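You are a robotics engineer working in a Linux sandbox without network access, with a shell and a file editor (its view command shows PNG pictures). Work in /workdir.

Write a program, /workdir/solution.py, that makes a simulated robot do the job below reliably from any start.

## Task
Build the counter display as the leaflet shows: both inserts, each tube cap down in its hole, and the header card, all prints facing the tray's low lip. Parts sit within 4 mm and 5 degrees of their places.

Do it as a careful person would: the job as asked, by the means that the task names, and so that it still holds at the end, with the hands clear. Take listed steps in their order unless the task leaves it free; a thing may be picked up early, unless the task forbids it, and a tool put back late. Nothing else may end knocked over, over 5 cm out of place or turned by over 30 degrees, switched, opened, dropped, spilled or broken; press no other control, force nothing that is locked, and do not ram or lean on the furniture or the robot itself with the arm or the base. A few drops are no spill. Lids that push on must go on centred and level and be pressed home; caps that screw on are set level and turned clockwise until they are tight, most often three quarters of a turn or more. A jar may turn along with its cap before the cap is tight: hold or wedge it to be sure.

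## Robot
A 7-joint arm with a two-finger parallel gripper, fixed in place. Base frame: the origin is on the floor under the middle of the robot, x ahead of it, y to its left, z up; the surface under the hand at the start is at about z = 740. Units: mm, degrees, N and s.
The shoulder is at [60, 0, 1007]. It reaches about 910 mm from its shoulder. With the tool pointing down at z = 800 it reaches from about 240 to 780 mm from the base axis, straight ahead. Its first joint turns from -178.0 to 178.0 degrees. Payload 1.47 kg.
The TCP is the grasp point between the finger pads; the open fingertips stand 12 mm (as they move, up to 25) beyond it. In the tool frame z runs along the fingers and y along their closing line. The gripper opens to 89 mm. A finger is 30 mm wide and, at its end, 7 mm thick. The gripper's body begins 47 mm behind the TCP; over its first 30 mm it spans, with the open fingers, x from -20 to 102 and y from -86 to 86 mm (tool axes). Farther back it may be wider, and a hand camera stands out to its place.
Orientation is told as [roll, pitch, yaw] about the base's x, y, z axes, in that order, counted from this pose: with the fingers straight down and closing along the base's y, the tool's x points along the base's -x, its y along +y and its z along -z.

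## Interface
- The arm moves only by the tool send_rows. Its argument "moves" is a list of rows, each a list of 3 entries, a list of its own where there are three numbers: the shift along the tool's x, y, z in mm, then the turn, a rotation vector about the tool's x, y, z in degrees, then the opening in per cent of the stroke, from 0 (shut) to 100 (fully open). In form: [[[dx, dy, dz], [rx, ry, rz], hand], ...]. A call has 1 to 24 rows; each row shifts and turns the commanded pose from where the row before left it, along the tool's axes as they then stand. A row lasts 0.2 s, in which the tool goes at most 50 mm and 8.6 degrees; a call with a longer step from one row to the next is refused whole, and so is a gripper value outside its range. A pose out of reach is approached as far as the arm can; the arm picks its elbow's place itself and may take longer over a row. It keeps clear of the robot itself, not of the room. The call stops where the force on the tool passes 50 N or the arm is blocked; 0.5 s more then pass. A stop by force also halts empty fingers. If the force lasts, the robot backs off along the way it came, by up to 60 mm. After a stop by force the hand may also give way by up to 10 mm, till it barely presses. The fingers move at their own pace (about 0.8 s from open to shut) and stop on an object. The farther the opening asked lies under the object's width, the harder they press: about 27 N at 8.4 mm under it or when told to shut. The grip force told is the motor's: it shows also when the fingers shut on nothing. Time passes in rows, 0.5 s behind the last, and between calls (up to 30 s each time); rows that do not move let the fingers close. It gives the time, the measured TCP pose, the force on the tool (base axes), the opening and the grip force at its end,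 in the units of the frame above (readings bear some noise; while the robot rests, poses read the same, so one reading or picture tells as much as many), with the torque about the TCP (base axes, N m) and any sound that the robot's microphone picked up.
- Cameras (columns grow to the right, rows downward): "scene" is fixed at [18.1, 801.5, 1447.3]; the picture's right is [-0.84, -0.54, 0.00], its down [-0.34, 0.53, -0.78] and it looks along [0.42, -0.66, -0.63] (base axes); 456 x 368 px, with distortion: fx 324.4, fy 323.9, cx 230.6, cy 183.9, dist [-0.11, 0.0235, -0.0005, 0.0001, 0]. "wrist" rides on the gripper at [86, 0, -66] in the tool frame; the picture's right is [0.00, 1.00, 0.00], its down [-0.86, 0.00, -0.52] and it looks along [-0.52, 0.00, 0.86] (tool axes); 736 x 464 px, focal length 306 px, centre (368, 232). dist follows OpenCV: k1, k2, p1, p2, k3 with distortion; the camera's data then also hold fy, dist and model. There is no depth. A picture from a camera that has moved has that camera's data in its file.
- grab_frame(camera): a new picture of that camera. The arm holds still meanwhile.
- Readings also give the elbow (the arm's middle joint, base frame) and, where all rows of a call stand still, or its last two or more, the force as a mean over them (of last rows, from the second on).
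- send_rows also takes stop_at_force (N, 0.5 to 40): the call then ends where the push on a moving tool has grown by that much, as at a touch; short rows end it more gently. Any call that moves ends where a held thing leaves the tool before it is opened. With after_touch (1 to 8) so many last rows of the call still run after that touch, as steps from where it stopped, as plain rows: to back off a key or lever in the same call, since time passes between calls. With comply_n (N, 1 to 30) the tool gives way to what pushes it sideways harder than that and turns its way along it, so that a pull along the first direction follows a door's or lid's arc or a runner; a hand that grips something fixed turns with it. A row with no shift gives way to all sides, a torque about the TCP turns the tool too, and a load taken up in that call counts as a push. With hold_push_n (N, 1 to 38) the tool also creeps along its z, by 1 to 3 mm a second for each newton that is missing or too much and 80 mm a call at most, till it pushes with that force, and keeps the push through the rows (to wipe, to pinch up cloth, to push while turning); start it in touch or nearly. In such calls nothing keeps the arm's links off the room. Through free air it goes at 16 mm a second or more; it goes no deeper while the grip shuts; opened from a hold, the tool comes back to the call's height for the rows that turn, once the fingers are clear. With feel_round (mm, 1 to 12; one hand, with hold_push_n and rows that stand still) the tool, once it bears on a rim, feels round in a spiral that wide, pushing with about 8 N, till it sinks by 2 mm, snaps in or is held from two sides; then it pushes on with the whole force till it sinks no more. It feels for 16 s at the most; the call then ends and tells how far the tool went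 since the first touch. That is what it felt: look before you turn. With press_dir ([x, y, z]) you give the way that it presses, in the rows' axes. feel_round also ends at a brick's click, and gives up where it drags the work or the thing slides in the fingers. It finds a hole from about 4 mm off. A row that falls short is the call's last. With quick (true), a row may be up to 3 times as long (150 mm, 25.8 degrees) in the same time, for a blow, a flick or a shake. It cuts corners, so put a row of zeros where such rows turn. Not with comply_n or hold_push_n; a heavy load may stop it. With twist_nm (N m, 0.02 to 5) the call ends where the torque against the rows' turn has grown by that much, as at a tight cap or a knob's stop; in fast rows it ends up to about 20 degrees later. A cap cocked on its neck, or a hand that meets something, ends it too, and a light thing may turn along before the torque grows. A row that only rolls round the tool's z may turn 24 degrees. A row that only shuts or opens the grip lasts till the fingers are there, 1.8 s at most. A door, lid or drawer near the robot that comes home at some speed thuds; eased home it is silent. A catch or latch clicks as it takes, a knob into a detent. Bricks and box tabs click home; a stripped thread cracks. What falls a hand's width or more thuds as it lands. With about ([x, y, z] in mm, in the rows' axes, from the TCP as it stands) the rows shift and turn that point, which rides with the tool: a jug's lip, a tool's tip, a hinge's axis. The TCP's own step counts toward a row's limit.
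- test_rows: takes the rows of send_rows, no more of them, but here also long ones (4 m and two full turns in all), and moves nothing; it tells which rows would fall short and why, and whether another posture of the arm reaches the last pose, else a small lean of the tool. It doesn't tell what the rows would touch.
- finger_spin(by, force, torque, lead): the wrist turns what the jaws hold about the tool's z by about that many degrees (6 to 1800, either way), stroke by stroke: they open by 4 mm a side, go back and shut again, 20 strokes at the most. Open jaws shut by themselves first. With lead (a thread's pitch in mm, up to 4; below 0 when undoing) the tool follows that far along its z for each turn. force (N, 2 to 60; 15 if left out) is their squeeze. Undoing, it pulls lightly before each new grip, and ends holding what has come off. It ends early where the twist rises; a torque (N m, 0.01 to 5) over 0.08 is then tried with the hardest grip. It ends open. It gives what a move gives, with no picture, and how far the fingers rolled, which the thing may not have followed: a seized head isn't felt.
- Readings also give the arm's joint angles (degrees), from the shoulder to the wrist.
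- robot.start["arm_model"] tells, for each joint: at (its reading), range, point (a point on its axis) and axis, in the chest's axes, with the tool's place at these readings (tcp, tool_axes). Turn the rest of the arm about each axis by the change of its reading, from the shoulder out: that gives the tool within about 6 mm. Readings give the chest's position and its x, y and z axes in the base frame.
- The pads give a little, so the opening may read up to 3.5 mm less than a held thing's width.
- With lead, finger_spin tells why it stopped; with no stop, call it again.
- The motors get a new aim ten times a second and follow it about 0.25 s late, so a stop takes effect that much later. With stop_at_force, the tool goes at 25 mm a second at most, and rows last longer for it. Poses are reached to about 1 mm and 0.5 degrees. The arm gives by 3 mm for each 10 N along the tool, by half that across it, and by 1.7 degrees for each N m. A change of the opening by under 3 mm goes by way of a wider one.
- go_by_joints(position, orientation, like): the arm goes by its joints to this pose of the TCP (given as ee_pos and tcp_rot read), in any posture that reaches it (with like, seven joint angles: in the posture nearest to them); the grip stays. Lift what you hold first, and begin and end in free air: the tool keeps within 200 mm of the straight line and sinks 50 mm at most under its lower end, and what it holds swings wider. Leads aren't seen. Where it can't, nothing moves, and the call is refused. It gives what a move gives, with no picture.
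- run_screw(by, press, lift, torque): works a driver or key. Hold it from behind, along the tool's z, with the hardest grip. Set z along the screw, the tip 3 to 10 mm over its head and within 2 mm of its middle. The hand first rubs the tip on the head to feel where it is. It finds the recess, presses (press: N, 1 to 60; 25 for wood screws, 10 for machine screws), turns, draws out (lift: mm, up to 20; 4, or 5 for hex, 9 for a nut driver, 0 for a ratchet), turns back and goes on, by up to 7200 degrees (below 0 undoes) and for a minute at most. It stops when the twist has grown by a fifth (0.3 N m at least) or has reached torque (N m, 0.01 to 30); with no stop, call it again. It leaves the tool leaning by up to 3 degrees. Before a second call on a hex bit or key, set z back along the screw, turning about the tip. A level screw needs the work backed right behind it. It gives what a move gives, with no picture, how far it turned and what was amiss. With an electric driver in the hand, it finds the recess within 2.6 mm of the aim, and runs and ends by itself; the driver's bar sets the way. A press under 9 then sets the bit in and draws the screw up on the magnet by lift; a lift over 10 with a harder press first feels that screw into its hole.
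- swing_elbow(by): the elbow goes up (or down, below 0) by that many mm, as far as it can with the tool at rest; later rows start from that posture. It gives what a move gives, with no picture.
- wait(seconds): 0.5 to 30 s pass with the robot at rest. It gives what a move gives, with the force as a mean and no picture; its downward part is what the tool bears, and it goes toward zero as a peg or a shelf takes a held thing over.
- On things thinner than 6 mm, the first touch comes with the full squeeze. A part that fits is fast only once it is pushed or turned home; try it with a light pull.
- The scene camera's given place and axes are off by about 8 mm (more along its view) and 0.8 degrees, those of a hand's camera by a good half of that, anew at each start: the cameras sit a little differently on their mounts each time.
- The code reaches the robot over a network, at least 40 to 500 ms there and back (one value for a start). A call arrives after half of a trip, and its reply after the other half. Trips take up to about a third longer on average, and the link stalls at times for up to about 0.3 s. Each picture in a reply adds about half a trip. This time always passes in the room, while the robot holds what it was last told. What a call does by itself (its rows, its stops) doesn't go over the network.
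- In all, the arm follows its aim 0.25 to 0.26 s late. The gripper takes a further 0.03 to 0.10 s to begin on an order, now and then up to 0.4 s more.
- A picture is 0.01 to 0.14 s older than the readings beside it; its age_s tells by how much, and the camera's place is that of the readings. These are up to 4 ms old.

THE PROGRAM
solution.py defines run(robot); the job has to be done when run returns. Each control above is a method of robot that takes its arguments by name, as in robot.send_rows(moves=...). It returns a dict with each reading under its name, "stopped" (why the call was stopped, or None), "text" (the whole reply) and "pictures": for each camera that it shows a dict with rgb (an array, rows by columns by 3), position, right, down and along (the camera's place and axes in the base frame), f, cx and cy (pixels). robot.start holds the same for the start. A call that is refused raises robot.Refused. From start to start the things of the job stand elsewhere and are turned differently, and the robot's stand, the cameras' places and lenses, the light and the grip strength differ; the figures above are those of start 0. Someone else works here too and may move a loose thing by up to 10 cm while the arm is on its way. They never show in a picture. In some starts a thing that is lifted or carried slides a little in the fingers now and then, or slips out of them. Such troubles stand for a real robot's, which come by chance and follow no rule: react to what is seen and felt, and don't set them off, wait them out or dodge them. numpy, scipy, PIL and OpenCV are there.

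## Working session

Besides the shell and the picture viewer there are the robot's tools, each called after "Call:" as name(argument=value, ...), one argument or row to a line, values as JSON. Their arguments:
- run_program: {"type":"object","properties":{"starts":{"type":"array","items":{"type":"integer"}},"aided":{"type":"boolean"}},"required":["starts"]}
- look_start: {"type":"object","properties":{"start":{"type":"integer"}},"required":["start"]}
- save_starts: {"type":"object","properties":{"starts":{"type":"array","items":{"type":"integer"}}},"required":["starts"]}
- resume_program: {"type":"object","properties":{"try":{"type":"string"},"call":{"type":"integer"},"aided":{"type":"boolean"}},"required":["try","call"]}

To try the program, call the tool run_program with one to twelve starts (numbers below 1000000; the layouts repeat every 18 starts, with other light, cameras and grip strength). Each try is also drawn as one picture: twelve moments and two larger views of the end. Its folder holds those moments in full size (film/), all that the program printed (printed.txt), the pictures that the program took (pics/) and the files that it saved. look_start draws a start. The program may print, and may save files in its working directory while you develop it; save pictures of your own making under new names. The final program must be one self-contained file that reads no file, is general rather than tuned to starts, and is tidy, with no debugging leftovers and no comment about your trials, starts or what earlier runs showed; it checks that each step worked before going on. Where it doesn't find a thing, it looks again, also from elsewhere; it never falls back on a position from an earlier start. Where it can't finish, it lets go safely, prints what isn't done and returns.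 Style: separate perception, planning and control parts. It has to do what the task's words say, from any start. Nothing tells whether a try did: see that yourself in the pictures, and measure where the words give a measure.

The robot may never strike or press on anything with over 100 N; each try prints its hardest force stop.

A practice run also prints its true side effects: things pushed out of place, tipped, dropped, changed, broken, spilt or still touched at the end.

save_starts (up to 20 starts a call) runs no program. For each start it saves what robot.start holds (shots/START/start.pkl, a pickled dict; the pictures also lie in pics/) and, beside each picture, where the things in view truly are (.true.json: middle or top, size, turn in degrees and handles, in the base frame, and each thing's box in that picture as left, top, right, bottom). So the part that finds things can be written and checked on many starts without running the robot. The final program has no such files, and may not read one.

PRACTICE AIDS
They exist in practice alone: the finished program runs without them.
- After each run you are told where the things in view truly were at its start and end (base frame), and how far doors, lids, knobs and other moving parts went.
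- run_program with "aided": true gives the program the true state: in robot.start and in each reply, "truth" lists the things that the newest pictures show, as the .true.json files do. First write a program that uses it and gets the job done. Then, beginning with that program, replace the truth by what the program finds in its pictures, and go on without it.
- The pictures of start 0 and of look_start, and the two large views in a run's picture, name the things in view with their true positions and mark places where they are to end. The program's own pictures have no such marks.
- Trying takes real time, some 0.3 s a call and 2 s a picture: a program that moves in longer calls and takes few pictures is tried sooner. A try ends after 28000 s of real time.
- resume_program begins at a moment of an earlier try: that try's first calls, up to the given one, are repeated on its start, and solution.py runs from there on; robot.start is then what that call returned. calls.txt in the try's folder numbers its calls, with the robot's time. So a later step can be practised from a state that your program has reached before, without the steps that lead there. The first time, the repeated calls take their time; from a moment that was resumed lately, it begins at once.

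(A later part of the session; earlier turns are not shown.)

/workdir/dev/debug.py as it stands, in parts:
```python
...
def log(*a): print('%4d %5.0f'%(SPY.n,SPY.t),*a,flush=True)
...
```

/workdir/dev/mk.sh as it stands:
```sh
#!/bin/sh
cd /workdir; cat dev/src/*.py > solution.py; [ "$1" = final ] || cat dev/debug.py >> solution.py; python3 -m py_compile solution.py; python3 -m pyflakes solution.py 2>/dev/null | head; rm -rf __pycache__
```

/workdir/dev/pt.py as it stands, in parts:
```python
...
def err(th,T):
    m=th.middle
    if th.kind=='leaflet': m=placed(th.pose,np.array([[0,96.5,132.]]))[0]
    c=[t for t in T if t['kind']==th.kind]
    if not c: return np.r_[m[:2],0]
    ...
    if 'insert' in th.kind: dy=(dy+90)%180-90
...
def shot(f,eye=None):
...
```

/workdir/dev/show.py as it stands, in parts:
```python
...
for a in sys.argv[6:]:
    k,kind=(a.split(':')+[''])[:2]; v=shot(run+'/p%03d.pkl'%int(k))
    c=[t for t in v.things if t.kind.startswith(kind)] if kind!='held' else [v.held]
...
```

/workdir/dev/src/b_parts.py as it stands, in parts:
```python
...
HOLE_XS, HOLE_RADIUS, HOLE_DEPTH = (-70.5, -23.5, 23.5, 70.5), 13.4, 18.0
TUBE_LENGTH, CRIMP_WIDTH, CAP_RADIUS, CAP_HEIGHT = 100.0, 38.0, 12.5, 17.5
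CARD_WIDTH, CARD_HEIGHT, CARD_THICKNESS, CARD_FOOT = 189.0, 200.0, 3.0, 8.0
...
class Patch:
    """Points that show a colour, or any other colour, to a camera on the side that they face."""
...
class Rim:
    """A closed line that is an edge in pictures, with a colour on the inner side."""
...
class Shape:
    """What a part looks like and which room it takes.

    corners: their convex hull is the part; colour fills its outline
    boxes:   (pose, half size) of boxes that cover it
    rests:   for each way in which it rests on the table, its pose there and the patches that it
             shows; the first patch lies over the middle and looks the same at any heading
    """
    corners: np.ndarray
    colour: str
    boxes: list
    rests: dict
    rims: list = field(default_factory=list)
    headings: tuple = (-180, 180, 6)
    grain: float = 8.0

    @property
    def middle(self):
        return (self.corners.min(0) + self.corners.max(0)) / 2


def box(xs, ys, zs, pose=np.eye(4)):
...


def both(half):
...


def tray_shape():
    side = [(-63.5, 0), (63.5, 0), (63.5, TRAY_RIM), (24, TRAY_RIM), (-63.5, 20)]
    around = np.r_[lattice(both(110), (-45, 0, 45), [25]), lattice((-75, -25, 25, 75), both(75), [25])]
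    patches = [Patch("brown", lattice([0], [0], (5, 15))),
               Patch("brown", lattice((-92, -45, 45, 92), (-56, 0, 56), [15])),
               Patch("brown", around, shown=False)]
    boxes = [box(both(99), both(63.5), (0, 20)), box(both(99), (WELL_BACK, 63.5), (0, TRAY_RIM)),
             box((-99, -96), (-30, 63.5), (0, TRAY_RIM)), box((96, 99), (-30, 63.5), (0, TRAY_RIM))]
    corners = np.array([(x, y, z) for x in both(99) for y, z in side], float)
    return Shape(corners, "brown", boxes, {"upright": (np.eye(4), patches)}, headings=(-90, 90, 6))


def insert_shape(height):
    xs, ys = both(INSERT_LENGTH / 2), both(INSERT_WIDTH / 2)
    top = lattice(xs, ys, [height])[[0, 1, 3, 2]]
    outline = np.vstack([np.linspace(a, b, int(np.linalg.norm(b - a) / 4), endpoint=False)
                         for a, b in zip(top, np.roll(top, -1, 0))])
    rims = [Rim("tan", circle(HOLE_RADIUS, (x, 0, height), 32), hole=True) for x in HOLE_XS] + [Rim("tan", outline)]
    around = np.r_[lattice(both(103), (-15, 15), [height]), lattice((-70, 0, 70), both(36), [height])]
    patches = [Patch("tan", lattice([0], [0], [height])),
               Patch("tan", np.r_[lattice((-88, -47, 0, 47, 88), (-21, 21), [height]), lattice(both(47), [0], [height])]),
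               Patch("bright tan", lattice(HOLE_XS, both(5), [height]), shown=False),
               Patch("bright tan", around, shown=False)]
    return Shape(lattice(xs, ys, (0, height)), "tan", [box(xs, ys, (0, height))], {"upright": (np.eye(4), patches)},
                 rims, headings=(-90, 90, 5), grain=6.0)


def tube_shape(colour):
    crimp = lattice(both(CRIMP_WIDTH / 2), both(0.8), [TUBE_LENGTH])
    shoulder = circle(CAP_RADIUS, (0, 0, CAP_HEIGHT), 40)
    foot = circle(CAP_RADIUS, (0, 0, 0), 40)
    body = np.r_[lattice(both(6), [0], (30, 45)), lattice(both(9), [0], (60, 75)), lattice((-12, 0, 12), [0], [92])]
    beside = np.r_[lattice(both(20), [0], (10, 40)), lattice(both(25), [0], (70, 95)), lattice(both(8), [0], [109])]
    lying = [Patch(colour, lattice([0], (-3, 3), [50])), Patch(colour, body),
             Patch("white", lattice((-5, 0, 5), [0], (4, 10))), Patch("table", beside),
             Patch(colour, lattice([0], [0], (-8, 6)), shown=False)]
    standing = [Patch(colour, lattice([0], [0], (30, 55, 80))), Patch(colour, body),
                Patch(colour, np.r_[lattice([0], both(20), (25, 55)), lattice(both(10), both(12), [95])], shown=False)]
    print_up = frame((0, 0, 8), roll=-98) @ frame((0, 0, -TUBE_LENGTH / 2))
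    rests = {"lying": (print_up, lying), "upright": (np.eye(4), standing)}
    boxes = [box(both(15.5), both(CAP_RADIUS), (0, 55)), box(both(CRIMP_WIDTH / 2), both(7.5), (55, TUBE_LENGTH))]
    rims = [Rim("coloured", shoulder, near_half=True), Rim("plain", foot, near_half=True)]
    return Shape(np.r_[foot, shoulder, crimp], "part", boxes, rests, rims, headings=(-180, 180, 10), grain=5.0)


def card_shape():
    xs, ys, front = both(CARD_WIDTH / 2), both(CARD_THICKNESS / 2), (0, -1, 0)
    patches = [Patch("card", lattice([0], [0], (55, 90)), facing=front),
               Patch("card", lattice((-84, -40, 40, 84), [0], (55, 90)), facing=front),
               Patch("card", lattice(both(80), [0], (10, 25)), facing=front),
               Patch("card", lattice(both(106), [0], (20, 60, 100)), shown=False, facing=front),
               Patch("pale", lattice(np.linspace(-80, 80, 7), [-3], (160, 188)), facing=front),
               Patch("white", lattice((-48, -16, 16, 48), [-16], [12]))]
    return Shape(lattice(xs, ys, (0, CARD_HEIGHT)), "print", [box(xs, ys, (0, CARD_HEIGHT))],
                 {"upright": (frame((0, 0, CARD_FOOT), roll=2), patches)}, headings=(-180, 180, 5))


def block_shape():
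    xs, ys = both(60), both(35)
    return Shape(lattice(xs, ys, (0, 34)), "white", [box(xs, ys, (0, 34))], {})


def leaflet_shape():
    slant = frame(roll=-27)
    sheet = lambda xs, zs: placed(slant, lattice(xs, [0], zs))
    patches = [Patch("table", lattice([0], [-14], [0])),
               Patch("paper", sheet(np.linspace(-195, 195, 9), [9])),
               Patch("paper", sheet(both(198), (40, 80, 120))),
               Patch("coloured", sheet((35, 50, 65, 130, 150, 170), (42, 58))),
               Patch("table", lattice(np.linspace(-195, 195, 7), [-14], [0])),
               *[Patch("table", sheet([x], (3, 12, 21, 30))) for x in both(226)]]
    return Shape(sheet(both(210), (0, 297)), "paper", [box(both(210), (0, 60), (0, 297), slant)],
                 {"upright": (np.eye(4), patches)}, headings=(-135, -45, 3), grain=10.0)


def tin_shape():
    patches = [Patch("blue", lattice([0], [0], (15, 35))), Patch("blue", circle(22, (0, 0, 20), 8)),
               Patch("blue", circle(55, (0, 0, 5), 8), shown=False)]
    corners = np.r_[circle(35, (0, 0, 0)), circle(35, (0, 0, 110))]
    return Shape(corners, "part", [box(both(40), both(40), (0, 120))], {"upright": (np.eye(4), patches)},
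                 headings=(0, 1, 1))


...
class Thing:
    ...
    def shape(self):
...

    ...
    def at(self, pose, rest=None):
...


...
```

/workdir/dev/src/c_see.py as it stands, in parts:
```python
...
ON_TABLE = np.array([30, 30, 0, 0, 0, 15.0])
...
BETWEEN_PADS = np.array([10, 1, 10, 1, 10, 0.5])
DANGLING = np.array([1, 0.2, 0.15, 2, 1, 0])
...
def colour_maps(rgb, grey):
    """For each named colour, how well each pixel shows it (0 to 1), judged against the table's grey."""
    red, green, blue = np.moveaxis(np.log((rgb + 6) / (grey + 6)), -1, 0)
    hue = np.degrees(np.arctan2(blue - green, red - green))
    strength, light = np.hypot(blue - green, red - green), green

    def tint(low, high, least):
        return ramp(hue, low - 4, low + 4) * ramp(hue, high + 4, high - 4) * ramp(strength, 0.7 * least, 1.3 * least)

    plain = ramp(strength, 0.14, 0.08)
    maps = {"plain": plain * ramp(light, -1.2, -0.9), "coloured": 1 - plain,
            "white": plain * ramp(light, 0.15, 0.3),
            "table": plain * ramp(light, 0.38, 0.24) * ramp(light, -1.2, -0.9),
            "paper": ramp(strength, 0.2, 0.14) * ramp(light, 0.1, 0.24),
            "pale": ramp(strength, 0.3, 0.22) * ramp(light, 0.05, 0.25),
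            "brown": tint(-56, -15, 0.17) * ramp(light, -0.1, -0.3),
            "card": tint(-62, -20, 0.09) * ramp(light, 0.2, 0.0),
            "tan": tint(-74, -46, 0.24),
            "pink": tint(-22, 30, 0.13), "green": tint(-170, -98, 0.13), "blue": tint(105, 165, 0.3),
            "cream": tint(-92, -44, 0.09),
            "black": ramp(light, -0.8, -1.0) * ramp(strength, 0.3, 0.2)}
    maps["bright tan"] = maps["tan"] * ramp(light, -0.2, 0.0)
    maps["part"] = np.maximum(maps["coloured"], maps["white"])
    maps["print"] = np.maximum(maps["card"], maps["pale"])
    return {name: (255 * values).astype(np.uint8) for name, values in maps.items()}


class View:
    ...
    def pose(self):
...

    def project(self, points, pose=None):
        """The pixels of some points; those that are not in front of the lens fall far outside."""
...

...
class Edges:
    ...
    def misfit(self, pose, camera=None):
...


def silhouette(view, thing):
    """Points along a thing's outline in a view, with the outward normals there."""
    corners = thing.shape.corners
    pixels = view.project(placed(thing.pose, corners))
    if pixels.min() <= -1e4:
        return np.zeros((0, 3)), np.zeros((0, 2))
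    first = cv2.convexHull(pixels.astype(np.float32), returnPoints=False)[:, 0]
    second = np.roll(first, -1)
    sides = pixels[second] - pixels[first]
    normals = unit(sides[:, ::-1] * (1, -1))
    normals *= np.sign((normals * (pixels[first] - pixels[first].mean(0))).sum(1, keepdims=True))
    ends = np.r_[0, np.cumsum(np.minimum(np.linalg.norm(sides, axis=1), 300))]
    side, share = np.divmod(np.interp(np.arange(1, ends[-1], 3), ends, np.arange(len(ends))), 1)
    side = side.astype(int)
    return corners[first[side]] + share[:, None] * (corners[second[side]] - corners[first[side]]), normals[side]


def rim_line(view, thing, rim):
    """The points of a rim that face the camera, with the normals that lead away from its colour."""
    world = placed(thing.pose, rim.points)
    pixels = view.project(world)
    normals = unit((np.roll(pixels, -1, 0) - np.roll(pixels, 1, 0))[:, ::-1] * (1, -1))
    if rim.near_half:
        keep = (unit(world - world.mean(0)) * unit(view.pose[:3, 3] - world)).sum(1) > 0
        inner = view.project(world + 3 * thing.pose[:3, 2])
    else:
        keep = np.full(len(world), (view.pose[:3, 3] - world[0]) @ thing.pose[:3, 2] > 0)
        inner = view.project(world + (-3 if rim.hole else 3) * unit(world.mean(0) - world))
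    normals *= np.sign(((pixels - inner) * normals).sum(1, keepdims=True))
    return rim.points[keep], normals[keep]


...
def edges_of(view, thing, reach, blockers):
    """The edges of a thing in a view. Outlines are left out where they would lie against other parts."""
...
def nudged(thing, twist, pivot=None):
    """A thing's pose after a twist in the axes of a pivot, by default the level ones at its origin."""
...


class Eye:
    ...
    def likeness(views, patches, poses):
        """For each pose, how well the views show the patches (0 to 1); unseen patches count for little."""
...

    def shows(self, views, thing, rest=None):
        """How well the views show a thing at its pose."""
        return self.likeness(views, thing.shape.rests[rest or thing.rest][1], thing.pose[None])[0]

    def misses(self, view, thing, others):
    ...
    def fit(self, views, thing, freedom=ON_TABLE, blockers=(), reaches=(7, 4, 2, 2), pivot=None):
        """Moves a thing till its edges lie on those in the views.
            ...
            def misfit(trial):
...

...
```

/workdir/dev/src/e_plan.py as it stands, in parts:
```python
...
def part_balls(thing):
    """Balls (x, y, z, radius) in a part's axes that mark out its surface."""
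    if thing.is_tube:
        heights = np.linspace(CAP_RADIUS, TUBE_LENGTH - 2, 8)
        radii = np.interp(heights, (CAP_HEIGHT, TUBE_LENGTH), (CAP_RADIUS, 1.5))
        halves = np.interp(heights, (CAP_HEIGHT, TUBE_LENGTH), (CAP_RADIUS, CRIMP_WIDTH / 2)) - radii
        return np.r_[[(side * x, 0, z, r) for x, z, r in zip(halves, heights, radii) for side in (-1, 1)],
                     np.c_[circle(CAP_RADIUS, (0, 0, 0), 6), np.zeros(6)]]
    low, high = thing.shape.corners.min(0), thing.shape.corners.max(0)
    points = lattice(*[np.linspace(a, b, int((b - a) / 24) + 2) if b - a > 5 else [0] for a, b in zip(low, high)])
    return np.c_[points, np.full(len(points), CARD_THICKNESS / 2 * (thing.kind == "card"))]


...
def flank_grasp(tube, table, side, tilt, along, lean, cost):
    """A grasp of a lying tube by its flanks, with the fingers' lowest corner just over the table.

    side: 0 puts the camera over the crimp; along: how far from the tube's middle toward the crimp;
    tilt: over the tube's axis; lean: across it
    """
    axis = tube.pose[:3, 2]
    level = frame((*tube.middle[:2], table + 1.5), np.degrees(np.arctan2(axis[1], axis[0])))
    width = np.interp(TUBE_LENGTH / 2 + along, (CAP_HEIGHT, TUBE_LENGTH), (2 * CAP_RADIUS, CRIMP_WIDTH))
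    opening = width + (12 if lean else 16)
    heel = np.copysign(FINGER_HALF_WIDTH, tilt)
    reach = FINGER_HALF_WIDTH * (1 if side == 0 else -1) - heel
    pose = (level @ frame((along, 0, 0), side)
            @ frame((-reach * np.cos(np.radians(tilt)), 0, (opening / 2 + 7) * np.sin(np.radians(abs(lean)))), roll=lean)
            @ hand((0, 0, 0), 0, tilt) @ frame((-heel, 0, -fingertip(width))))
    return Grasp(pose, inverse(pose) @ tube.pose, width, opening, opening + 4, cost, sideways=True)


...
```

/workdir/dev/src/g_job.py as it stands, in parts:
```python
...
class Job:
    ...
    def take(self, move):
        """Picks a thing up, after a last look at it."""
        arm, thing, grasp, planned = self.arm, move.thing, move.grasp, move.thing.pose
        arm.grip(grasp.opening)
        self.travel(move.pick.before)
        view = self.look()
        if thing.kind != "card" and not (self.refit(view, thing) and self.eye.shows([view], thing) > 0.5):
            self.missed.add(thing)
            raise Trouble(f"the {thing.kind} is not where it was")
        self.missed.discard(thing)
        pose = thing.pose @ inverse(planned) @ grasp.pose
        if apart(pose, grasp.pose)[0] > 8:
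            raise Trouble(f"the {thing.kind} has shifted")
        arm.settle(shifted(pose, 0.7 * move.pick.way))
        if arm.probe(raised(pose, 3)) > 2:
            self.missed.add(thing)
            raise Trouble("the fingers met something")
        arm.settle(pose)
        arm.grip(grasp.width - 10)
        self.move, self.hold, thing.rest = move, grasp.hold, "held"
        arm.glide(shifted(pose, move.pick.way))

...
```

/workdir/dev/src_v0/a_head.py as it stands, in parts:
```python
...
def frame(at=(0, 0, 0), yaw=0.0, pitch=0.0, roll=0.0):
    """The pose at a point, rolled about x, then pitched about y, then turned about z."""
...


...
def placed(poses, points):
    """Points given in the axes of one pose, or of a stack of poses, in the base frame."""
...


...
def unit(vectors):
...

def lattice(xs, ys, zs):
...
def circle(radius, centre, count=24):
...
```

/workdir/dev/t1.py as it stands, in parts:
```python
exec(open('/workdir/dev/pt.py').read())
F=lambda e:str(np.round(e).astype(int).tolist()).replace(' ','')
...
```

View /workdir/view/a.png

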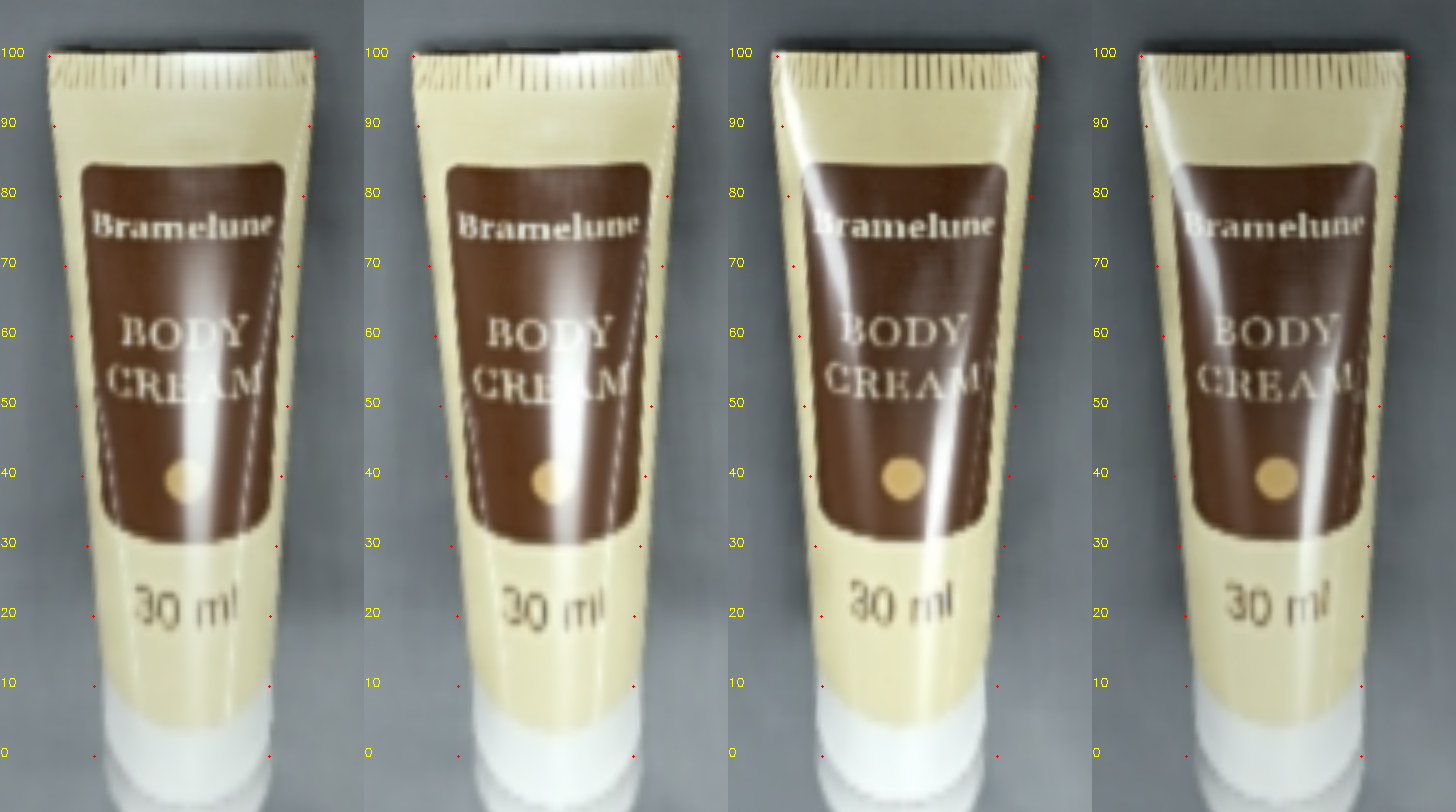

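```bash
cd /workdir && python3 - <<'EOF'
import re
p='dev/src/b_parts.py'; s=open(p).read()
s=s.replace('''    corners: their convex hull is the part; colour fills its outline
''','''    pieces:  the corners of the convex pieces that make up the part; colour fills its outline
''').replace('''    corners: np.ndarray
    colour: str
    boxes''','''    pieces: list
    colour: str
    boxes''').replace('''    @property
    def middle(self):
        return (self.corners.min(0) + self.corners.max(0)) / 2
''','''    def __post_init__(self):
        self.corners = np.vstack(self.pieces)
        self.middle = (self.corners.min(0) + self.corners.max(0)) / 2
''')
s=s.replace('return Shape(corners, "brown"','return Shape([corners], "brown"').replace('return Shape(lattice(xs, ys, (0, height)), "tan"','return Shape([lattice(xs, ys, (0, height))], "tan"')
s=s.replace('return Shape(lattice(xs, ys, (0, CARD_HEIGHT)), "print"','return Shape([lattice(xs, ys, (0, CARD_HEIGHT))], "print"').replace('return Shape(lattice(xs, ys, (0, 34)),','return Shape([lattice(xs, ys, (0, 34))],')
s=s.replace('return Shape(sheet(both(210), (0, 297)), "paper"','return Shape([sheet(both(210), (0, 297))], "paper"').replace('return Shape(corners, "part", [box(both(40)','return Shape([corners], "part", [box(both(40)')
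a=s.index('def tube_shape'); b=s.index('def card_shape')
s=s[:a]+'''def tube_section(height):
    """Half the width and half the thickness of a tube at a height."""
    return np.array([np.interp(height, (CAP_HEIGHT, 93), (CAP_RADIUS, half)) for half in (CRIMP_WIDTH / 2, 0.8)])


def tube_shape(colour):
    sections = [circle(1, (0, 0, z), 32) * (*tube_section(z), 1) for z in (0, CAP_HEIGHT, 36, 55, 74, 93, TUBE_LENGTH)]
    face = lambda xs, zs: np.array([(x, -0.8 * tube_section(z)[1], z) for x in xs for z in zs])
    body = np.r_[face(both(6), (30, 45)), face(both(9), (60, 75))]
    beside = np.r_[lattice(both(20), [0], (10, 40)), lattice(both(25), [0], (70, 95)), lattice(both(8), [0], [109])]
    lying = [Patch(colour + " print", lattice([0], (-3, 3), [50])), Patch(colour + " print", body),
             Patch(colour, np.r_[face((-12, 0, 12), [90]), face(both(5), [24])]),
             Patch("white", face((-5, 0, 5), (5, 11))), Patch("table", beside),
             Patch(colour, face([0], (-8, 7)), shown=False)]
    standing = [Patch(colour + " print", lattice([0], [0], (30, 55, 80))), Patch(colour + " print", body * (1, 0, 1)),
                Patch(colour, lattice((-12, 0, 12), [0], [88])),
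                Patch(colour, np.r_[lattice([0], both(20), (25, 55)), lattice(both(10), both(12), [95])], shown=False)]
    print_up = frame((0, 0, 8), roll=-98) @ frame((0, 0, -TUBE_LENGTH / 2))
    rests = {"lying": (print_up, lying), "upright": (np.eye(4), standing)}
    boxes = [box(both(15.5), both(12.5), (0, 55)), box(both(CRIMP_WIDTH / 2), both(7.5), (55, TUBE_LENGTH))]
    rims = [Rim("coloured", sections[1], near_half=True), Rim("plain", sections[0], near_half=True)]
    return Shape([np.r_[pair] for pair in zip(sections, sections[1:])], "part", boxes, rests, rims,
                 headings=(-180, 180, 10), grain=5.0)


'''+s[b:]
s=s.replace('100.0, 38.0, 12.5, 17.5','100.0, 38.0, 12.0, 17.5')
open(p,'w').write(s)

p='dev/src/c_see.py'; s=open(p).read()
a=s.index('def silhouette'); b=s.index('def rim_line')
s=s[:a]+'''def silhouette(view, thing):
    """Points along a thing's outline in a view, with the outward normals there."""
    points, normals, hulls = [], [], []
    for corners in thing.shape.pieces:
        pixels = view.project(placed(thing.pose, corners))
        if pixels.min() <= -1e4:
            return np.zeros((0, 3)), np.zeros((0, 2))
        first = cv2.convexHull(pixels.astype(np.float32), returnPoints=False)[:, 0]
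        second = np.roll(first, -1)
        sides = pixels[second] - pixels[first]
        outward = unit(sides[:, ::-1] * (1, -1))
        outward *= np.sign((outward * (pixels[first] - pixels[first].mean(0))).sum(1, keepdims=True))
        ends = np.r_[0, np.cumsum(np.minimum(np.linalg.norm(sides, axis=1), 300))]
        side, share = np.divmod(np.interp(np.arange(1, ends[-1], 3), ends, np.arange(len(ends))), 1)
        side = side.astype(int)
        points.append(corners[first[side]] + share[:, None] * (corners[second[side]] - corners[first[side]]))
        normals.append(outward[side])
        hulls.append((outward, (outward * pixels[first]).sum(1)))
    points, normals = np.vstack(points), np.vstack(normals)
    pixels = view.project(placed(thing.pose, points))
    outer = np.all([(pixels @ outward.T - levels).max(1) > -0.15 for outward, levels in hulls], axis=0)
    return points[outer], normals[outer]


'''+s[b:]
s=s.replace('''    maps["print"] = np.maximum(maps["card"], maps["pale"])
''','''    maps["print"] = np.maximum(maps["card"], maps["pale"])
    maps.update({"cream print": np.maximum(maps["cream"], maps["brown"]), "pink print": maps["pink"],
                 "green print": maps["green"]})
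''')
s=s.replace('''    def shows(self, views, thing, rest=None):
        """How well the views show a thing at its pose."""
        return self.likeness(views, thing.shape.rests[rest or thing.rest][1], thing.pose[None])[0]
''','''    def shows(self, views, thing):
        """How well the views show a thing at its pose; a tube may lie on either face."""
        poses = [thing.pose, thing.pose @ frame(yaw=180)] if thing.is_tube else [thing.pose]
        return self.likeness(views, thing.shape.rests[thing.rest][1], np.array(poses)).max()
''')
open(p,'w').write(s)
p='dev/src/e_plan.py'; s=open(p).read()
s=s.replace('''        radii = np.interp(heights, (CAP_HEIGHT, TUBE_LENGTH), (CAP_RADIUS, 1.5))
        halves = np.interp(heights, (CAP_HEIGHT, TUBE_LENGTH), (CAP_RADIUS, CRIMP_WIDTH / 2)) - radii
        return np.r_[[(side * x, 0, z, r) for x, z, r in zip(halves, heights, radii) for side in (-1, 1)],''','''        return np.r_[[(side * (x - r), 0, z, r + 0.5) for x, r, z in zip(*tube_section(heights), heights) for side in (-1, 1)],''')
s=s.replace('''np.interp(TUBE_LENGTH / 2 + along, (CAP_HEIGHT, TUBE_LENGTH), (2 * CAP_RADIUS, CRIMP_WIDTH))''','2 * tube_section(TUBE_LENGTH / 2 + along)[0]')
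open(p,'w').write(s)
EOF
cat > dev/t5.py <<'EOF'
exec(open('/workdir/dev/pt.py').read())
run=glob.glob('/workdir/runs/014*')[0]
for k in (17,19,21,23,25,26,28,30,32):
    v=shot(run+'/p%03d.pkl'%k); th=min([t for t in v.things if t.kind.startswith('cream')],key=lambda t:np.linalg.norm(t.middle-v.d['tool'][:3,3]))
    O=[t for t in v.things if t is not th]; t0=time.time()
    if th.rest=='held':
        f,sh=v.eye.fit([v],th,DANGLING,reaches=(12,7,4,2,2),pivot=v.d['tool']@frame((0,0,18))); sw=0
    else: f,sh=v.eye.fit([v],th,ON_TABLE,O,(12,7,4,2,2)); sw=v.eye.shows([v],f)
    E=edges_of(v,f,2,O if th.rest!='held' else [])
    print(k,th.rest,err(f,v.truth),'%.2f %.2f'%(sh,sw),[(len(e.points),e.sought,round(float(np.median(e.misfit(f.pose))),2) if len(e.points) else 0) for e in E],'%.2f'%(time.time()-t0))
EOF
python3 dev/t5.py; export OMP_NUM_THREADS=1 OPENBLAS_NUM_THREADS=1; (python3 dev/t1.py 0 9 > /tmp/a.txt & python3 dev/t1.py 9 18 > /tmp/b.txt; wait); cat /tmp/a.txt /tmp/b.txt
```

```text
17 lying [ 0.22 -0.34  0.24] 0.94 0.71 [(151, 152, 0.17), (15, 15, -0.18)] 0.02
19 lying [ 0.16 -0.46  0.22] 0.92 0.64 [(149, 152, 0.19), (15, 15, -0.19)] 0.02
21 lying [ 0.13 -0.49  0.35] 0.93 0.63 [(149, 152, 0.16), (15, 15, -0.24)] 0.02
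23 lying [ 0.34 -0.32  0.21] 0.92 0.70 [(150, 153, 0.24), (15, 15, -0.2)] 0.02
25 upright [-1.54  0.61  1.86] 0.68 0.96 [(90, 103, -0.19), (8, 15, -0.83)] 0.02
26 held [-0.22  0.09 -0.1 ] 0.40 0.00 [(3, 15, -0.23), (11, 15, 0.14)] 0.01
28 lying [-0.55 -0.09 -0.06] 0.89 0.82 [(150, 165, 0.09), (15, 15, -0.24)] 0.02
30 lying [-0.46 -0.51  0.01] 0.89 0.85 [(148, 165, 0.07), (15, 15, -0.43)] 0.02
32 lying [-0.33 -0.33 -0.  ] 0.85 0.84 [(143, 166, 0.12), (15, 15, -0.38)] 0.02
start19 14 [5,0,16] lea[926,244,0] 85/7 car[0,-1,1] 95/79 tra[0,0,0] 94/90 tal[0,0,1] 94/94 low[0,0,0] 94/97 cre[1,0,0] 94/76 cre[0,0,0] 93/71 pin[1,0,0] 88/81 pin[0,0,0] 88/72 pin[0,0,0] 87/72 gre[0,0,-1] 89/77 gre[0,1,0] 86/74 gre[0,0,0] 85/68 t 12.1
start20 14 [-5,-4,-1] lea[915,177,0] 92/29 car[1,0,1] 85/95 tra[0,1,0] 91/77 tal[-1,0,1] 92/93 low[-1,0,0] 94/97 cre[0,1,0] 94/73 cre[-1,0,0] 92/66 pin[1,1,0] 89/75 pin[0,0,0] 87/71 pin[0,0,0] 88/69 gre[0,1,0] 87/72 gre[0,0,0] 88/66 gre[-1,0,0] 89/65 t 11.4
start21 15 [5,-5,9] lea[938,297,0] 87/32 car[2,-2,0] 95/67 tra[2,-1,0] 89/83 tal[1,-2,0] 93/90 low[2,-1,0] 94/90 cre[1,-1,0] 94/78 cre[1,0,0] 94/58 pin[1,-1,0] 86/83 pin[1,-1,0] 86/80 pin[2,0,0] 92/65 gre[1,-1,0] 85/77 gre[1,0,0] 81/67 gre[2,-1,-1] 91/60 t 11.6
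start22 15 [-4,-1,-2] lea[-2,1,2] 91/56 car[-1,1,0] 92/79 tra[-1,1,0] 92/75 tal[-2,1,0] 94/97 low[-2,1,0] 94/93 cre[-1,2,1] 94/77 cre[-3,0,1] 89/64 pin[0,2,0] 93/74 pin[-1,1,0] 90/65 pin[-2,1,0] 89/66 gre[0,1,1] 87/76 gre[-1,1,0] 90/70 gre[-2,0,0] 92/60 t 11.2
start24 15 [3,2,8] lea[-1,-5,1] 95/51 car[3,-6,0] 69/37 tra[-2,-4,0] 91/50 tal[-2,-6,0] 93/72 low[0,-6,0] 94/77 cre[-3,-2,0] 94/72 cre[-1,-7,0] 94/64 pin[1,-5,0] 92/63 pin[-1,-4,-1] 92/59 pin[-3,-2,0] 90/59 gre[-3,-2,0] 88/70 gre[1,-4,0] 84/62 gre[0,-5,0] 90/57 t 12.2
start25 15 [-1,4,6] lea[3,2,2] 92/45 car[2,-1,1] 95/78 tra[1,1,0] 94/80 tal[0,1,0] 94/95 low[-1,0,0] 94/94 cre[1,1,0] 94/75 cre[0,0,0] 93/63 pin[1,1,0] 88/77 pin[-1,1,0] 88/72 pin[1,1,0] 92/68 gre[1,0,0] 89/73 gre[0,0,0] 86/72 gre[0,0,1] 92/66 t 11.0
start26 15 [-2,-1,0] lea[938,309,0] 88/30 car[2,0,0] 94/93 tra[1,1,0] 92/91 tal[0,1,0] 94/96 low[-1,1,0] 94/96 cre[1,0,0] 93/82 cre[0,1,0] 93/66 pin[0,0,0] 90/89 pin[1,1,0] 88/81 pin[0,1,0] 88/69 gre[1,0,0] 89/79 gre[0,1,0] 89/73 gre[1,1,0] 91/70 t 11.5
start27 15 [-1,1,-5] lea[855,358,0] 91/27 car[2,0,0] 89/81 tra[1,1,0] 92/76 tal[1,1,0] 93/93 low[1,1,0] 94/93 cre[0,0,0] 93/79 cre[1,2,0] 93/64 pin[1,1,0] 84/81 pin[0,0,0] 87/79 pin[1,1,0] 90/70 gre[1,0,0] 81/81 gre[1,1,0] 87/70 gre[1,2,0] 94/63 t 11.2
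start28 15 [-4,-2,-3] lea[964,213,0] 85/41 car[2,0,1] 95/69 tra[0,1,0] 90/54 tal[-2,2,0] 94/95 low[-1,0,0] 94/92 cre[0,1,1] 95/73 cre[-2,0,-1] 92/51 pin[1,1,0] 85/79 pin[1,1,0] 89/66 pin[-1,1,0] 85/62 gre[0,1,0] 83/69 gre[-1,1,0] 87/65 gre[-1,1,0] 87/64 t 11.3
start18 15 [-4,-1,0] lea[1,-3,1] 94/35 car[0,0,0] 93/86 tra[0,0,0] 93/70 tal[0,-2,0] 94/92 low[0,-1,0] 94/92 cre[0,1,0] 89/67 cre[0,-1,0] 85/47 pin[0,0,-1] 94/67 pin[0,0,0] 90/70 pin[0,-1,0] 90/58 gre[1,0,0] 86/72 gre[0,0,0] 93/66 gre[0,-1,0] 90/54 t 11.8
start23 15 [-1,-2,0] lea[-2,3,1] 93/46 car[0,2,1] 85/90 tra[0,2,1] 91/73 tal[-3,2,1] 94/83 low[-2,1,0] 94/92 cre[0,2,0] 92/76 cre[-2,0,0] 89/53 pin[0,2,0] 91/73 pin[1,3,1] 84/66 pin[-1,1,1] 92/65 gre[-1,0,1] 91/69 gre[1,2,0] 94/67 gre[-2,0,0] 90/64 t 10.8
start29 14 [2,2,1] lea[916,254,0] 95/44 car[1,1,0] 92/80 tra[-1,1,0] 89/78 tal[-1,1,0] 93/98 low[-1,0,0] 94/94 cre[1,0,1] 94/75 cre[-1,0,-1] 93/70 pin[0,1,0] 82/83 pin[1,1,0] 93/66 pin[-1,1,0] 85/72 gre[0,1,0] 84/77 gre[-1,1,0] 88/75 gre[1,1,1] 86/71 t 11.7
start30 14 [-1,-3,4] lea[3,1,-1] 87/65 car[0,-1,1] 92/86 tra[0,1,0] 90/84 tal[0,0,0] 93/95 low[-1,0,0] 94/96 cre[0,0,0] 94/80 cre[0,0,0] 94/74 pin[0,0,0] 90/73 pin[0,1,0] 90/73 pin[-1,0,0] 89/70 gre[0,0,0] 86/78 gre[0,1,0] 86/75 gre[-1,0,0] 88/72 t 11.4
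start31 15 [1,0,-1] lea[916,321,0] 89/51 car[1,3,0] 95/77 tra[0,2,1] 90/69 tal[-3,2,0] 94/94 low[-2,2,0] 94/85 cre[1,2,1] 95/78 cre[-3,1,-1] 91/60 pin[0,2,0] 85/78 pin[2,2,1] 90/71 pin[-2,2,0] 85/70 gre[1,2,0] 85/79 gre[-1,3,0] 89/69 gre[-2,2,0] 84/64 t 11.1
start32 15 [-2,3,8] lea[865,320,0] 87/34 car[1,0,0] 92/78 tra[1,0,0] 90/60 tal[1,0,0] 93/96 low[1,0,0] 94/95 cre[0,-1,0] 94/70 cre[1,1,0] 94/66 pin[0,-1,0] 84/77 pin[0,1,0] 87/72 pin[1,0,0] 85/73 gre[1,0,-1] 88/72 gre[0,0,-1] 83/73 gre[1,0,0] 90/63 t 11.7
start33 14 [0,1,7] lea[930,194,0] 94/55 car[0,-1,1] 95/77 tra[0,0,0] 94/61 tal[0,0,0] 94/94 low[0,-1,0] 94/95 cre[0,0,0] 93/72 cre[1,1,0] 92/59 pin[0,0,0] 85/72 pin[0,0,0] 85/70 pin[0,1,0] 88/66 gre[0,0,0] 87/72 gre[0,0,0] 85/73 gre[1,0,0] 84/69 t 11.0
start34 14 [-1,0,3] lea[904,226,0] 93/41 car[2,1,1] 95/84 tra[1,2,0] 89/76 tal[-1,2,0] 94/84 low[-1,1,0] 94/90 cre[-2,1,0] 92/67 cre[2,2,0] 93/66 pin[1,2,0] 86/75 pin[0,2,0] 86/71 pin[2,3,0] 94/62 gre[0,2,0] 87/78 gre[2,2,0] 82/74 gre[-1,2,0] 84/64 t 11.3
start35 15 [4,-2,-4] lea[934,185,0] 93/43 car[1,-2,0] 89/91 tra[-1,-1,1] 94/73 tal[-2,-2,0] 94/87 low[-2,0,0] 94/90 cre[0,-1,0] 93/68 cre[-2,-2,1] 93/66 pin[-1,-1,0] 86/80 pin[-1,0,0] 85/70 pin[-1,0,0] 89/61 gre[-1,-1,0] 84/76 gre[-1,0,0] 85/71 gre[-1,-1,0] 84/66 t 10.1
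```

```bash
cd /workdir && sed -i 's/self.eye.shows(\[view\], thing) > 0.5)/self.eye.shows([view], thing) > 0.4)/' dev/src/g_job.py && dev/mk.sh && cat > dev/lg.sh <<'EOF'
#!/bin/sh
# usage: lg.sh RUN [grep-pattern]
for d in /workdir/runs/$1*; do echo "## $d"; cut -c1-${W:-190} $d/log.txt | grep -v '^  File\|^    [a-z~]' | grep -E "${2:-.}"; done
EOF
chmod +x dev/lg.sh
```

```text
(no output)
```

Call:
run_program(
  starts=[0],
  aided=true,
)

```text
start 0: the program ran to its end; ended at 419 s after 286 calls; force stops 0; side effects: disp tall is still touched; picture: runs/015_start0/film.png
truly, at the start (base frame, mm): display tray middle [526.0, 145.0, 759.0], turned 89.0 degrees; tall display insert middle [532.0, 418.0, 767.0], turned 97.0 degrees; low display insert middle [425.0, 373.0, 756.0], turned -92.0 degrees; header card middle [622.0, -160.0, 848.0], turned -130.0 degrees; body cream travel tube middle [368.0, 531.0, 748.0], turned -82.0 degrees; body cream travel tube middle [312.0, -141.0, 748.0], turned -85.0 degrees; foot balm travel tube middle [309.0, 340.0, 748.0], turned -90.0 degrees; foot balm travel tube middle [406.0, -322.0, 748.0], turned -64.0 degrees; foot balm travel tube middle [370.0, -8.0, 748.0], turned -85.0 degrees; hand cream travel tube middle [321.0, 442.0, 748.0], turned -92.0 degrees; hand cream travel tube middle [323.0, -220.0, 748.0], turned -78.0 degrees; hand cream travel tube middle [288.0, 200.0, 748.0], turned -103.0 degrees; slotted block middle [624.0, -162.0, 757.0], turned -130.0 degrees
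truly, at the end (base frame, mm): display tray middle [515.0, 137.0, 759.0], turned 90.0 degrees; tall display insert middle [412.0, 128.0, 1102.0], turned -160.0 degrees; low display insert middle [425.0, 373.0, 756.0], turned -92.0 degrees; header card middle [622.0, -160.0, 848.0], turned -130.0 degrees; body cream travel tube middle [368.0, 531.0, 748.0], turned -82.0 degrees; body cream travel tube middle [312.0, -141.0, 748.0], turned -85.0 degrees; foot balm travel tube middle [309.0, 340.0, 748.0], turned -90.0 degrees; foot balm travel tube middle [406.0, -322.0, 748.0], turned -64.0 degrees; foot balm travel tube middle [370.0, -8.0, 748.0], turned -85.0 degrees; hand cream travel tube middle [321.0, 442.0, 748.0], turned -92.0 degrees; hand cream travel tube middle [323.0, -220.0, 748.0], turned -78.0 degrees; hand cream travel tube middle [288.0, 200.0, 748.0], turned -103.0 degrees
calls 286 pics 57 sim 419 real 393 cpu 56     self.find(min(self.missed, key=self.things.index))
    ~~~~~~~~~^^^^^^^^^^^^^^^^^^^^^^^^^^^^^^^^^^^^^^^^^
  File "solution.py", line 1683, in g
    r=f(self,*a,**k)
  File "solution.py", line 1481, in find
    raise Unfinished(f"the {thing.kind} is lost")
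<run_path>.Unfinished: the card is lost
```

```bash
cd /workdir && dev/lg.sh 015 | head -70
```

```text
## /workdir/runs/015_start0
  22    27 calibrated [-2.73, -2.76, -10.17, -0.15, -0.25, 0.52] 0.70 table 740.0
  27    49    stop: stopped in row 7: the force on the [511.4, -71.5, 764.2] [-0.6, 0.0, 0.8] [0.02, 0.0, 0.0] w 39.9
  45    75 calibrated [-2.63, -2.35, -11.33, -0.07, -0.24, 0.53] 0.83 table 740.4
  45    75 === FILL tall insert [ 0.  25.3  4. ]
  45    75 take tall insert upright [531.9 417.7 767.4] -> built [501.5 144.9 771.4] cost 0/0/15
  50    83   refit p011 tall insert True 0.41 moved [ 4.8 -4.8 -0.1] err [-6.3 54.   0.4 -0.2] tilt 0
  55    89   took w 55.3
  59    94   hold p012 True 0.61 [ 8.3 -0.2 -0.9 -0.2 -0.3 -0.2] err [ 1.1 46.8 -1.   0.5] tilt 0 w 55.3
  59    94   refit p012 tray True 0.95 moved [-0.3 -0.2  0.1] err [ 0.6 -0.8  0.4 -0.2] tilt 0
  65   100   enter False at [-0.  -4.  32.2] [0.2, 0.7, 2.5] [-0.22, 0.03, -0.04]
  68   102   hold p013 True 0.62 [ 8.6 -0.2 -0.8 -0.2 -0.6 -0.2] err [ 1.  47.2 -0.2 -0.5] tilt 0 w 55.3
  68   102   refit p013 tray True 0.97 moved [-0.4 -0.5  0.1] err [ 0.2 -0.2  0.4 -0.1] tilt 0
  75   110    stop: stopped in row 6: the force on the [505.6, 152.7, 815.0] [0.8, 1.3, 0.4] [-0.03, -0.03, 0.04] w 55.1
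  77   112    stop: stopped in row 2: the force on the [501.9, 151.6, 814.9] [1.0, 0.3, 2.9] [-0.02, 0.02, 0.03] w 55.1
  77   112   enter False at [ 0.5 -0.9  6.9] [1.0, 0.3, 2.9] [-0.02, 0.02, 0.03]
  80   115   hold p014 True 0.56 [ 19.   -0.1   2.9  -0.1 -14.2  -0.1] err [  1.1  45.2 -11.3  -0.4] tilt 14 w 55.1
  80   115   refit p014 tray True 0.87 moved [-3.8 -0.   1.2] err [0.4 6.8 0.4 0.1] tilt 0
  87   124    stop: stopped in row 6: the force on the [501.3, 148.5, 813.8] [0.0, 0.8, 1.4] [-0.02, -0.04, -0.01] w 55.1
  89   126    stop: stopped in row 2: the force on the [497.6, 148.4, 813.8] [0.8, -1.4, 1.3] [-0.06, 0.03, 0.03] w 55.1
  89   126   enter False at [-1.5 -0.5  6.6] [0.8, -1.4, 1.3] [-0.06, 0.03, 0.03]
  92   128   hold p015 False 0.10 [ 19.   -0.1   2.9  -0.1 -14.2  -0.1] err [  0.8  44.1 -24.7  -0.4] tilt 27 w 55.1
  92   128   refit p015 tray True 0.33 moved [ 6.   1.9 18.8] err [ 8.4 15.6  0.4 18.9] tilt 0
  99   137    stop: stopped in row 6: the force on the [507.2, 141.1, 813.6] [1.5, -0.9, 0.9] [0.05, -0.01, -0.03] w 55.1
 101   138    stop: stopped in row 1: the force on the [504.2, 139.9, 813.5] [0.0, 0.3, 1.2] [0.01, 0.06, 0.02] w 55.1
 101   138   enter False at [-1.5 -0.6  6.3] [0.0, 0.3, 1.2] [0.01, 0.06, 0.02]
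 104   141   hold p016 False 0.12 [ 19.   -0.1   2.9  -0.1 -14.2  -0.1] err [  0.9  43.8 -24.9  -0.3] tilt 27 w 55.1
 104   141   refit p016 tray True 0.44 moved [-1.1 -0.4  0.3] err [10.3 16.3  0.4 18.2] tilt 0
 111   150    stop: stopped in row 6: the force on the [504.7, 141.1, 813.7] [-0.1, 0.6, 0.3] [0.06, 0.0, 0.04] w 55.1
 113   152    stop: stopped in row 2: the force on the [501.2, 139.7, 813.5] [-0.6, 0.3, 0.5] [0.02, 0.04, 0.04] w 55.1
 113   152   enter False at [-1.3 -0.1  6.4] [-0.6, 0.3, 0.5] [0.02, 0.04, 0.04]
 116   155   hold p017 True 0.35 [ 31.    0.1  10.7   0.3 -26.8   0.1] err [  1.2  37.5 -18.8  -0.4] tilt 27 w 55.1
 116   155   refit p017 tray False 0.00 moved [0. 0. 0.] err [11.3 16.3  0.4 18.2] tilt 0
 116   155   TROUBLE the tray is not where it was
 118   159 FIND tray [527.3 145.3 759.4]
 159   218   found upright [515.8 128.5 759.4] err [-0.2 -0.5  0.4 -0.2] tilt 0
 163   224   hold p028 True 0.44 [ 27.2  -0.3   8.7  -0.4 -26.8  -0.1] err [  1.  -40.8 -20.6  -0.2] tilt 27 w 55.1
 163   224   refit p028 tray True 0.86 moved [-0.3 -0.   0.3] err [-0.5 -0.5  0.4  0.1] tilt 0
 170   233    stop: stopped in row 6: the force on the [493.6, 129.1, 816.8] [1.5, 0.1, 1.9] [0.17, 0.01, 0.0] w 55.1
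 170   233   enter False at [-4.5  3.3 11.1] [1.5, 0.1, 1.9] [0.17, 0.01, 0.0]
 173   235   hold p029 False 0.07 [ 27.2  -0.3   8.7  -0.4 -26.8  -0.1] err [  0.8 -38.4 -30.6   0.2] tilt 37 w 55.1
 173   235   refit p029 tray False 0.00 moved [0. 0. 0.] err [ 0.5 -8.5  0.4  1.1] tilt 0
 173   235   TROUBLE the tray is not where it was
 175   240 FIND tray [515.5 128.5 759.4]
 183   251   MISSED p031 [('pink tube', array([370.,  -8., 748.]))]
 188   260   MISSED p032 [('cream tube', array([ 312., -142.,  748.]))]
 196   270   MISSED p034 [('green tube', array([321., 442., 748.]))]
 204   280   MISSED p036 [('pink tube', array([ 406., -323.,  748.]))]
 212   291   MISSED p038 [('card', array([ 622., -160.,  848.]))]
 216   298   MISSED p039 [('green tube', array([288., 200., 748.]))]
 216   298   found upright [515.4 136.6 759.4] err [ 0.4 -0.4  0.4  0.4] tilt 0
 216   298 FIND card [ 622.1 -159.7  848.3]
 230   329   MISSED p042 [('green tube', array([ 322., -220.,  748.]))]
 286   419   MISSED p056 [('pink tube', array([309., 340., 748.]))]
Traceback (most recent call last):
<run_path>.Trouble: the tray is not where it was
During handling of the above exception, another exception occurred:
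Traceback (most recent call last):
<run_path>.Unfinished: the card is lost
```

```bash
cd /workdir && cat > dev/t5.py <<'EOF'
exec(open('/workdir/dev/pt.py').read())
run=glob.glob('/workdir/runs/015*')[0]
for k in (12,13,14,15,17,28,29):
    v=shot(run+'/p%03d.pkl'%k); th=v.held; t0=time.time(); pv=v.d['tool']@frame((0,0,16))
    R=[]
    for x,t in itertools.product((-60,-45,-30,-15,0,15,30,45,60),(-30,-20,-10,0,10,20,30)):
        f,sh=v.eye.fit([v],th.at(nudged(th,np.array([x,0,0,0,t,0.]),pv)),BETWEEN_PADS,reaches=(12,7,4,2,2),pivot=pv); R.append((sh,x,t,f))
    R.sort(key=lambda r:-r[0])
    print(k,[('%.2f'%r[0],r[1],r[2],err(r[3],v.truth).round(1).tolist()) for r in R[:12:3]],'%.2f'%(time.time()-t0))
EOF
python3 dev/t5.py; python3 dev/show.py 015 1 2 736 464 11:tall 12:held 15:held 31:pink
```

```text
12 [('0.84', 60, -20, [-0.0, 0.1, 0.5]), ('0.81', 60, -10, [-0.1, -0.3, 0.4]), ('0.63', 0, -10, [1.1, 46.7, 0.5]), ('0.59', 0, -20, [1.1, 46.7, 0.5])] 1.32
13 [('0.81', 60, -10, [-0.2, -0.0, -0.5]), ('0.81', 45, 10, [-0.2, 0.1, -0.6]), ('0.73', 60, -20, [-0.4, -0.4, -0.5]), ('0.62', 0, 10, [1.0, 47.2, -0.5])] 1.27
14 [('0.85', 45, -10, [0.0, -0.7, -0.4]), ('0.73', 30, 20, [0.0, -0.2, -0.4]), ('0.69', 45, 0, [0.0, -0.1, -0.4]), ('0.56', 0, 0, [1.1, 45.2, -0.4])] 1.28
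15 [('0.65', 30, 0, [-0.2, -0.7, -0.4]), ('0.37', 0, 20, [0.8, 42.3, -1.8]), ('0.29', 0, -10, [0.8, 42.2, -0.3]), ('0.21', 45, 0, [0.7, -13.2, -0.1])] 1.26
17 [('0.65', 30, 0, [0.3, -0.7, -0.4]), ('0.42', 0, 10, [1.5, 40.7, -0.5]), ('0.31', -45, -10, [2.5, 82.4, -0.8]), ('0.28', 0, 20, [0.6, 38.6, -1.2])] 1.22
28 [('0.68', 30, -10, [0.4, 0.9, -0.2]), ('0.47', 0, -10, [0.9, -39.7, -0.2]), ('0.38', 45, -30, [0.4, -1.0, -0.2]), ('0.30', -30, -10, [1.5, -82.7, -0.2])] 1.03
29 [('0.53', -60, -10, [1.3, -75.8, 0.0]), ('0.15', -15, -30, [1.0, -40.2, 0.3]), ('0.13', 60, -20, [-1.0, 33.7, 0.1]), ('0.10', 45, 10, [-1.2, 19.8, 0.3])] 1.03
```

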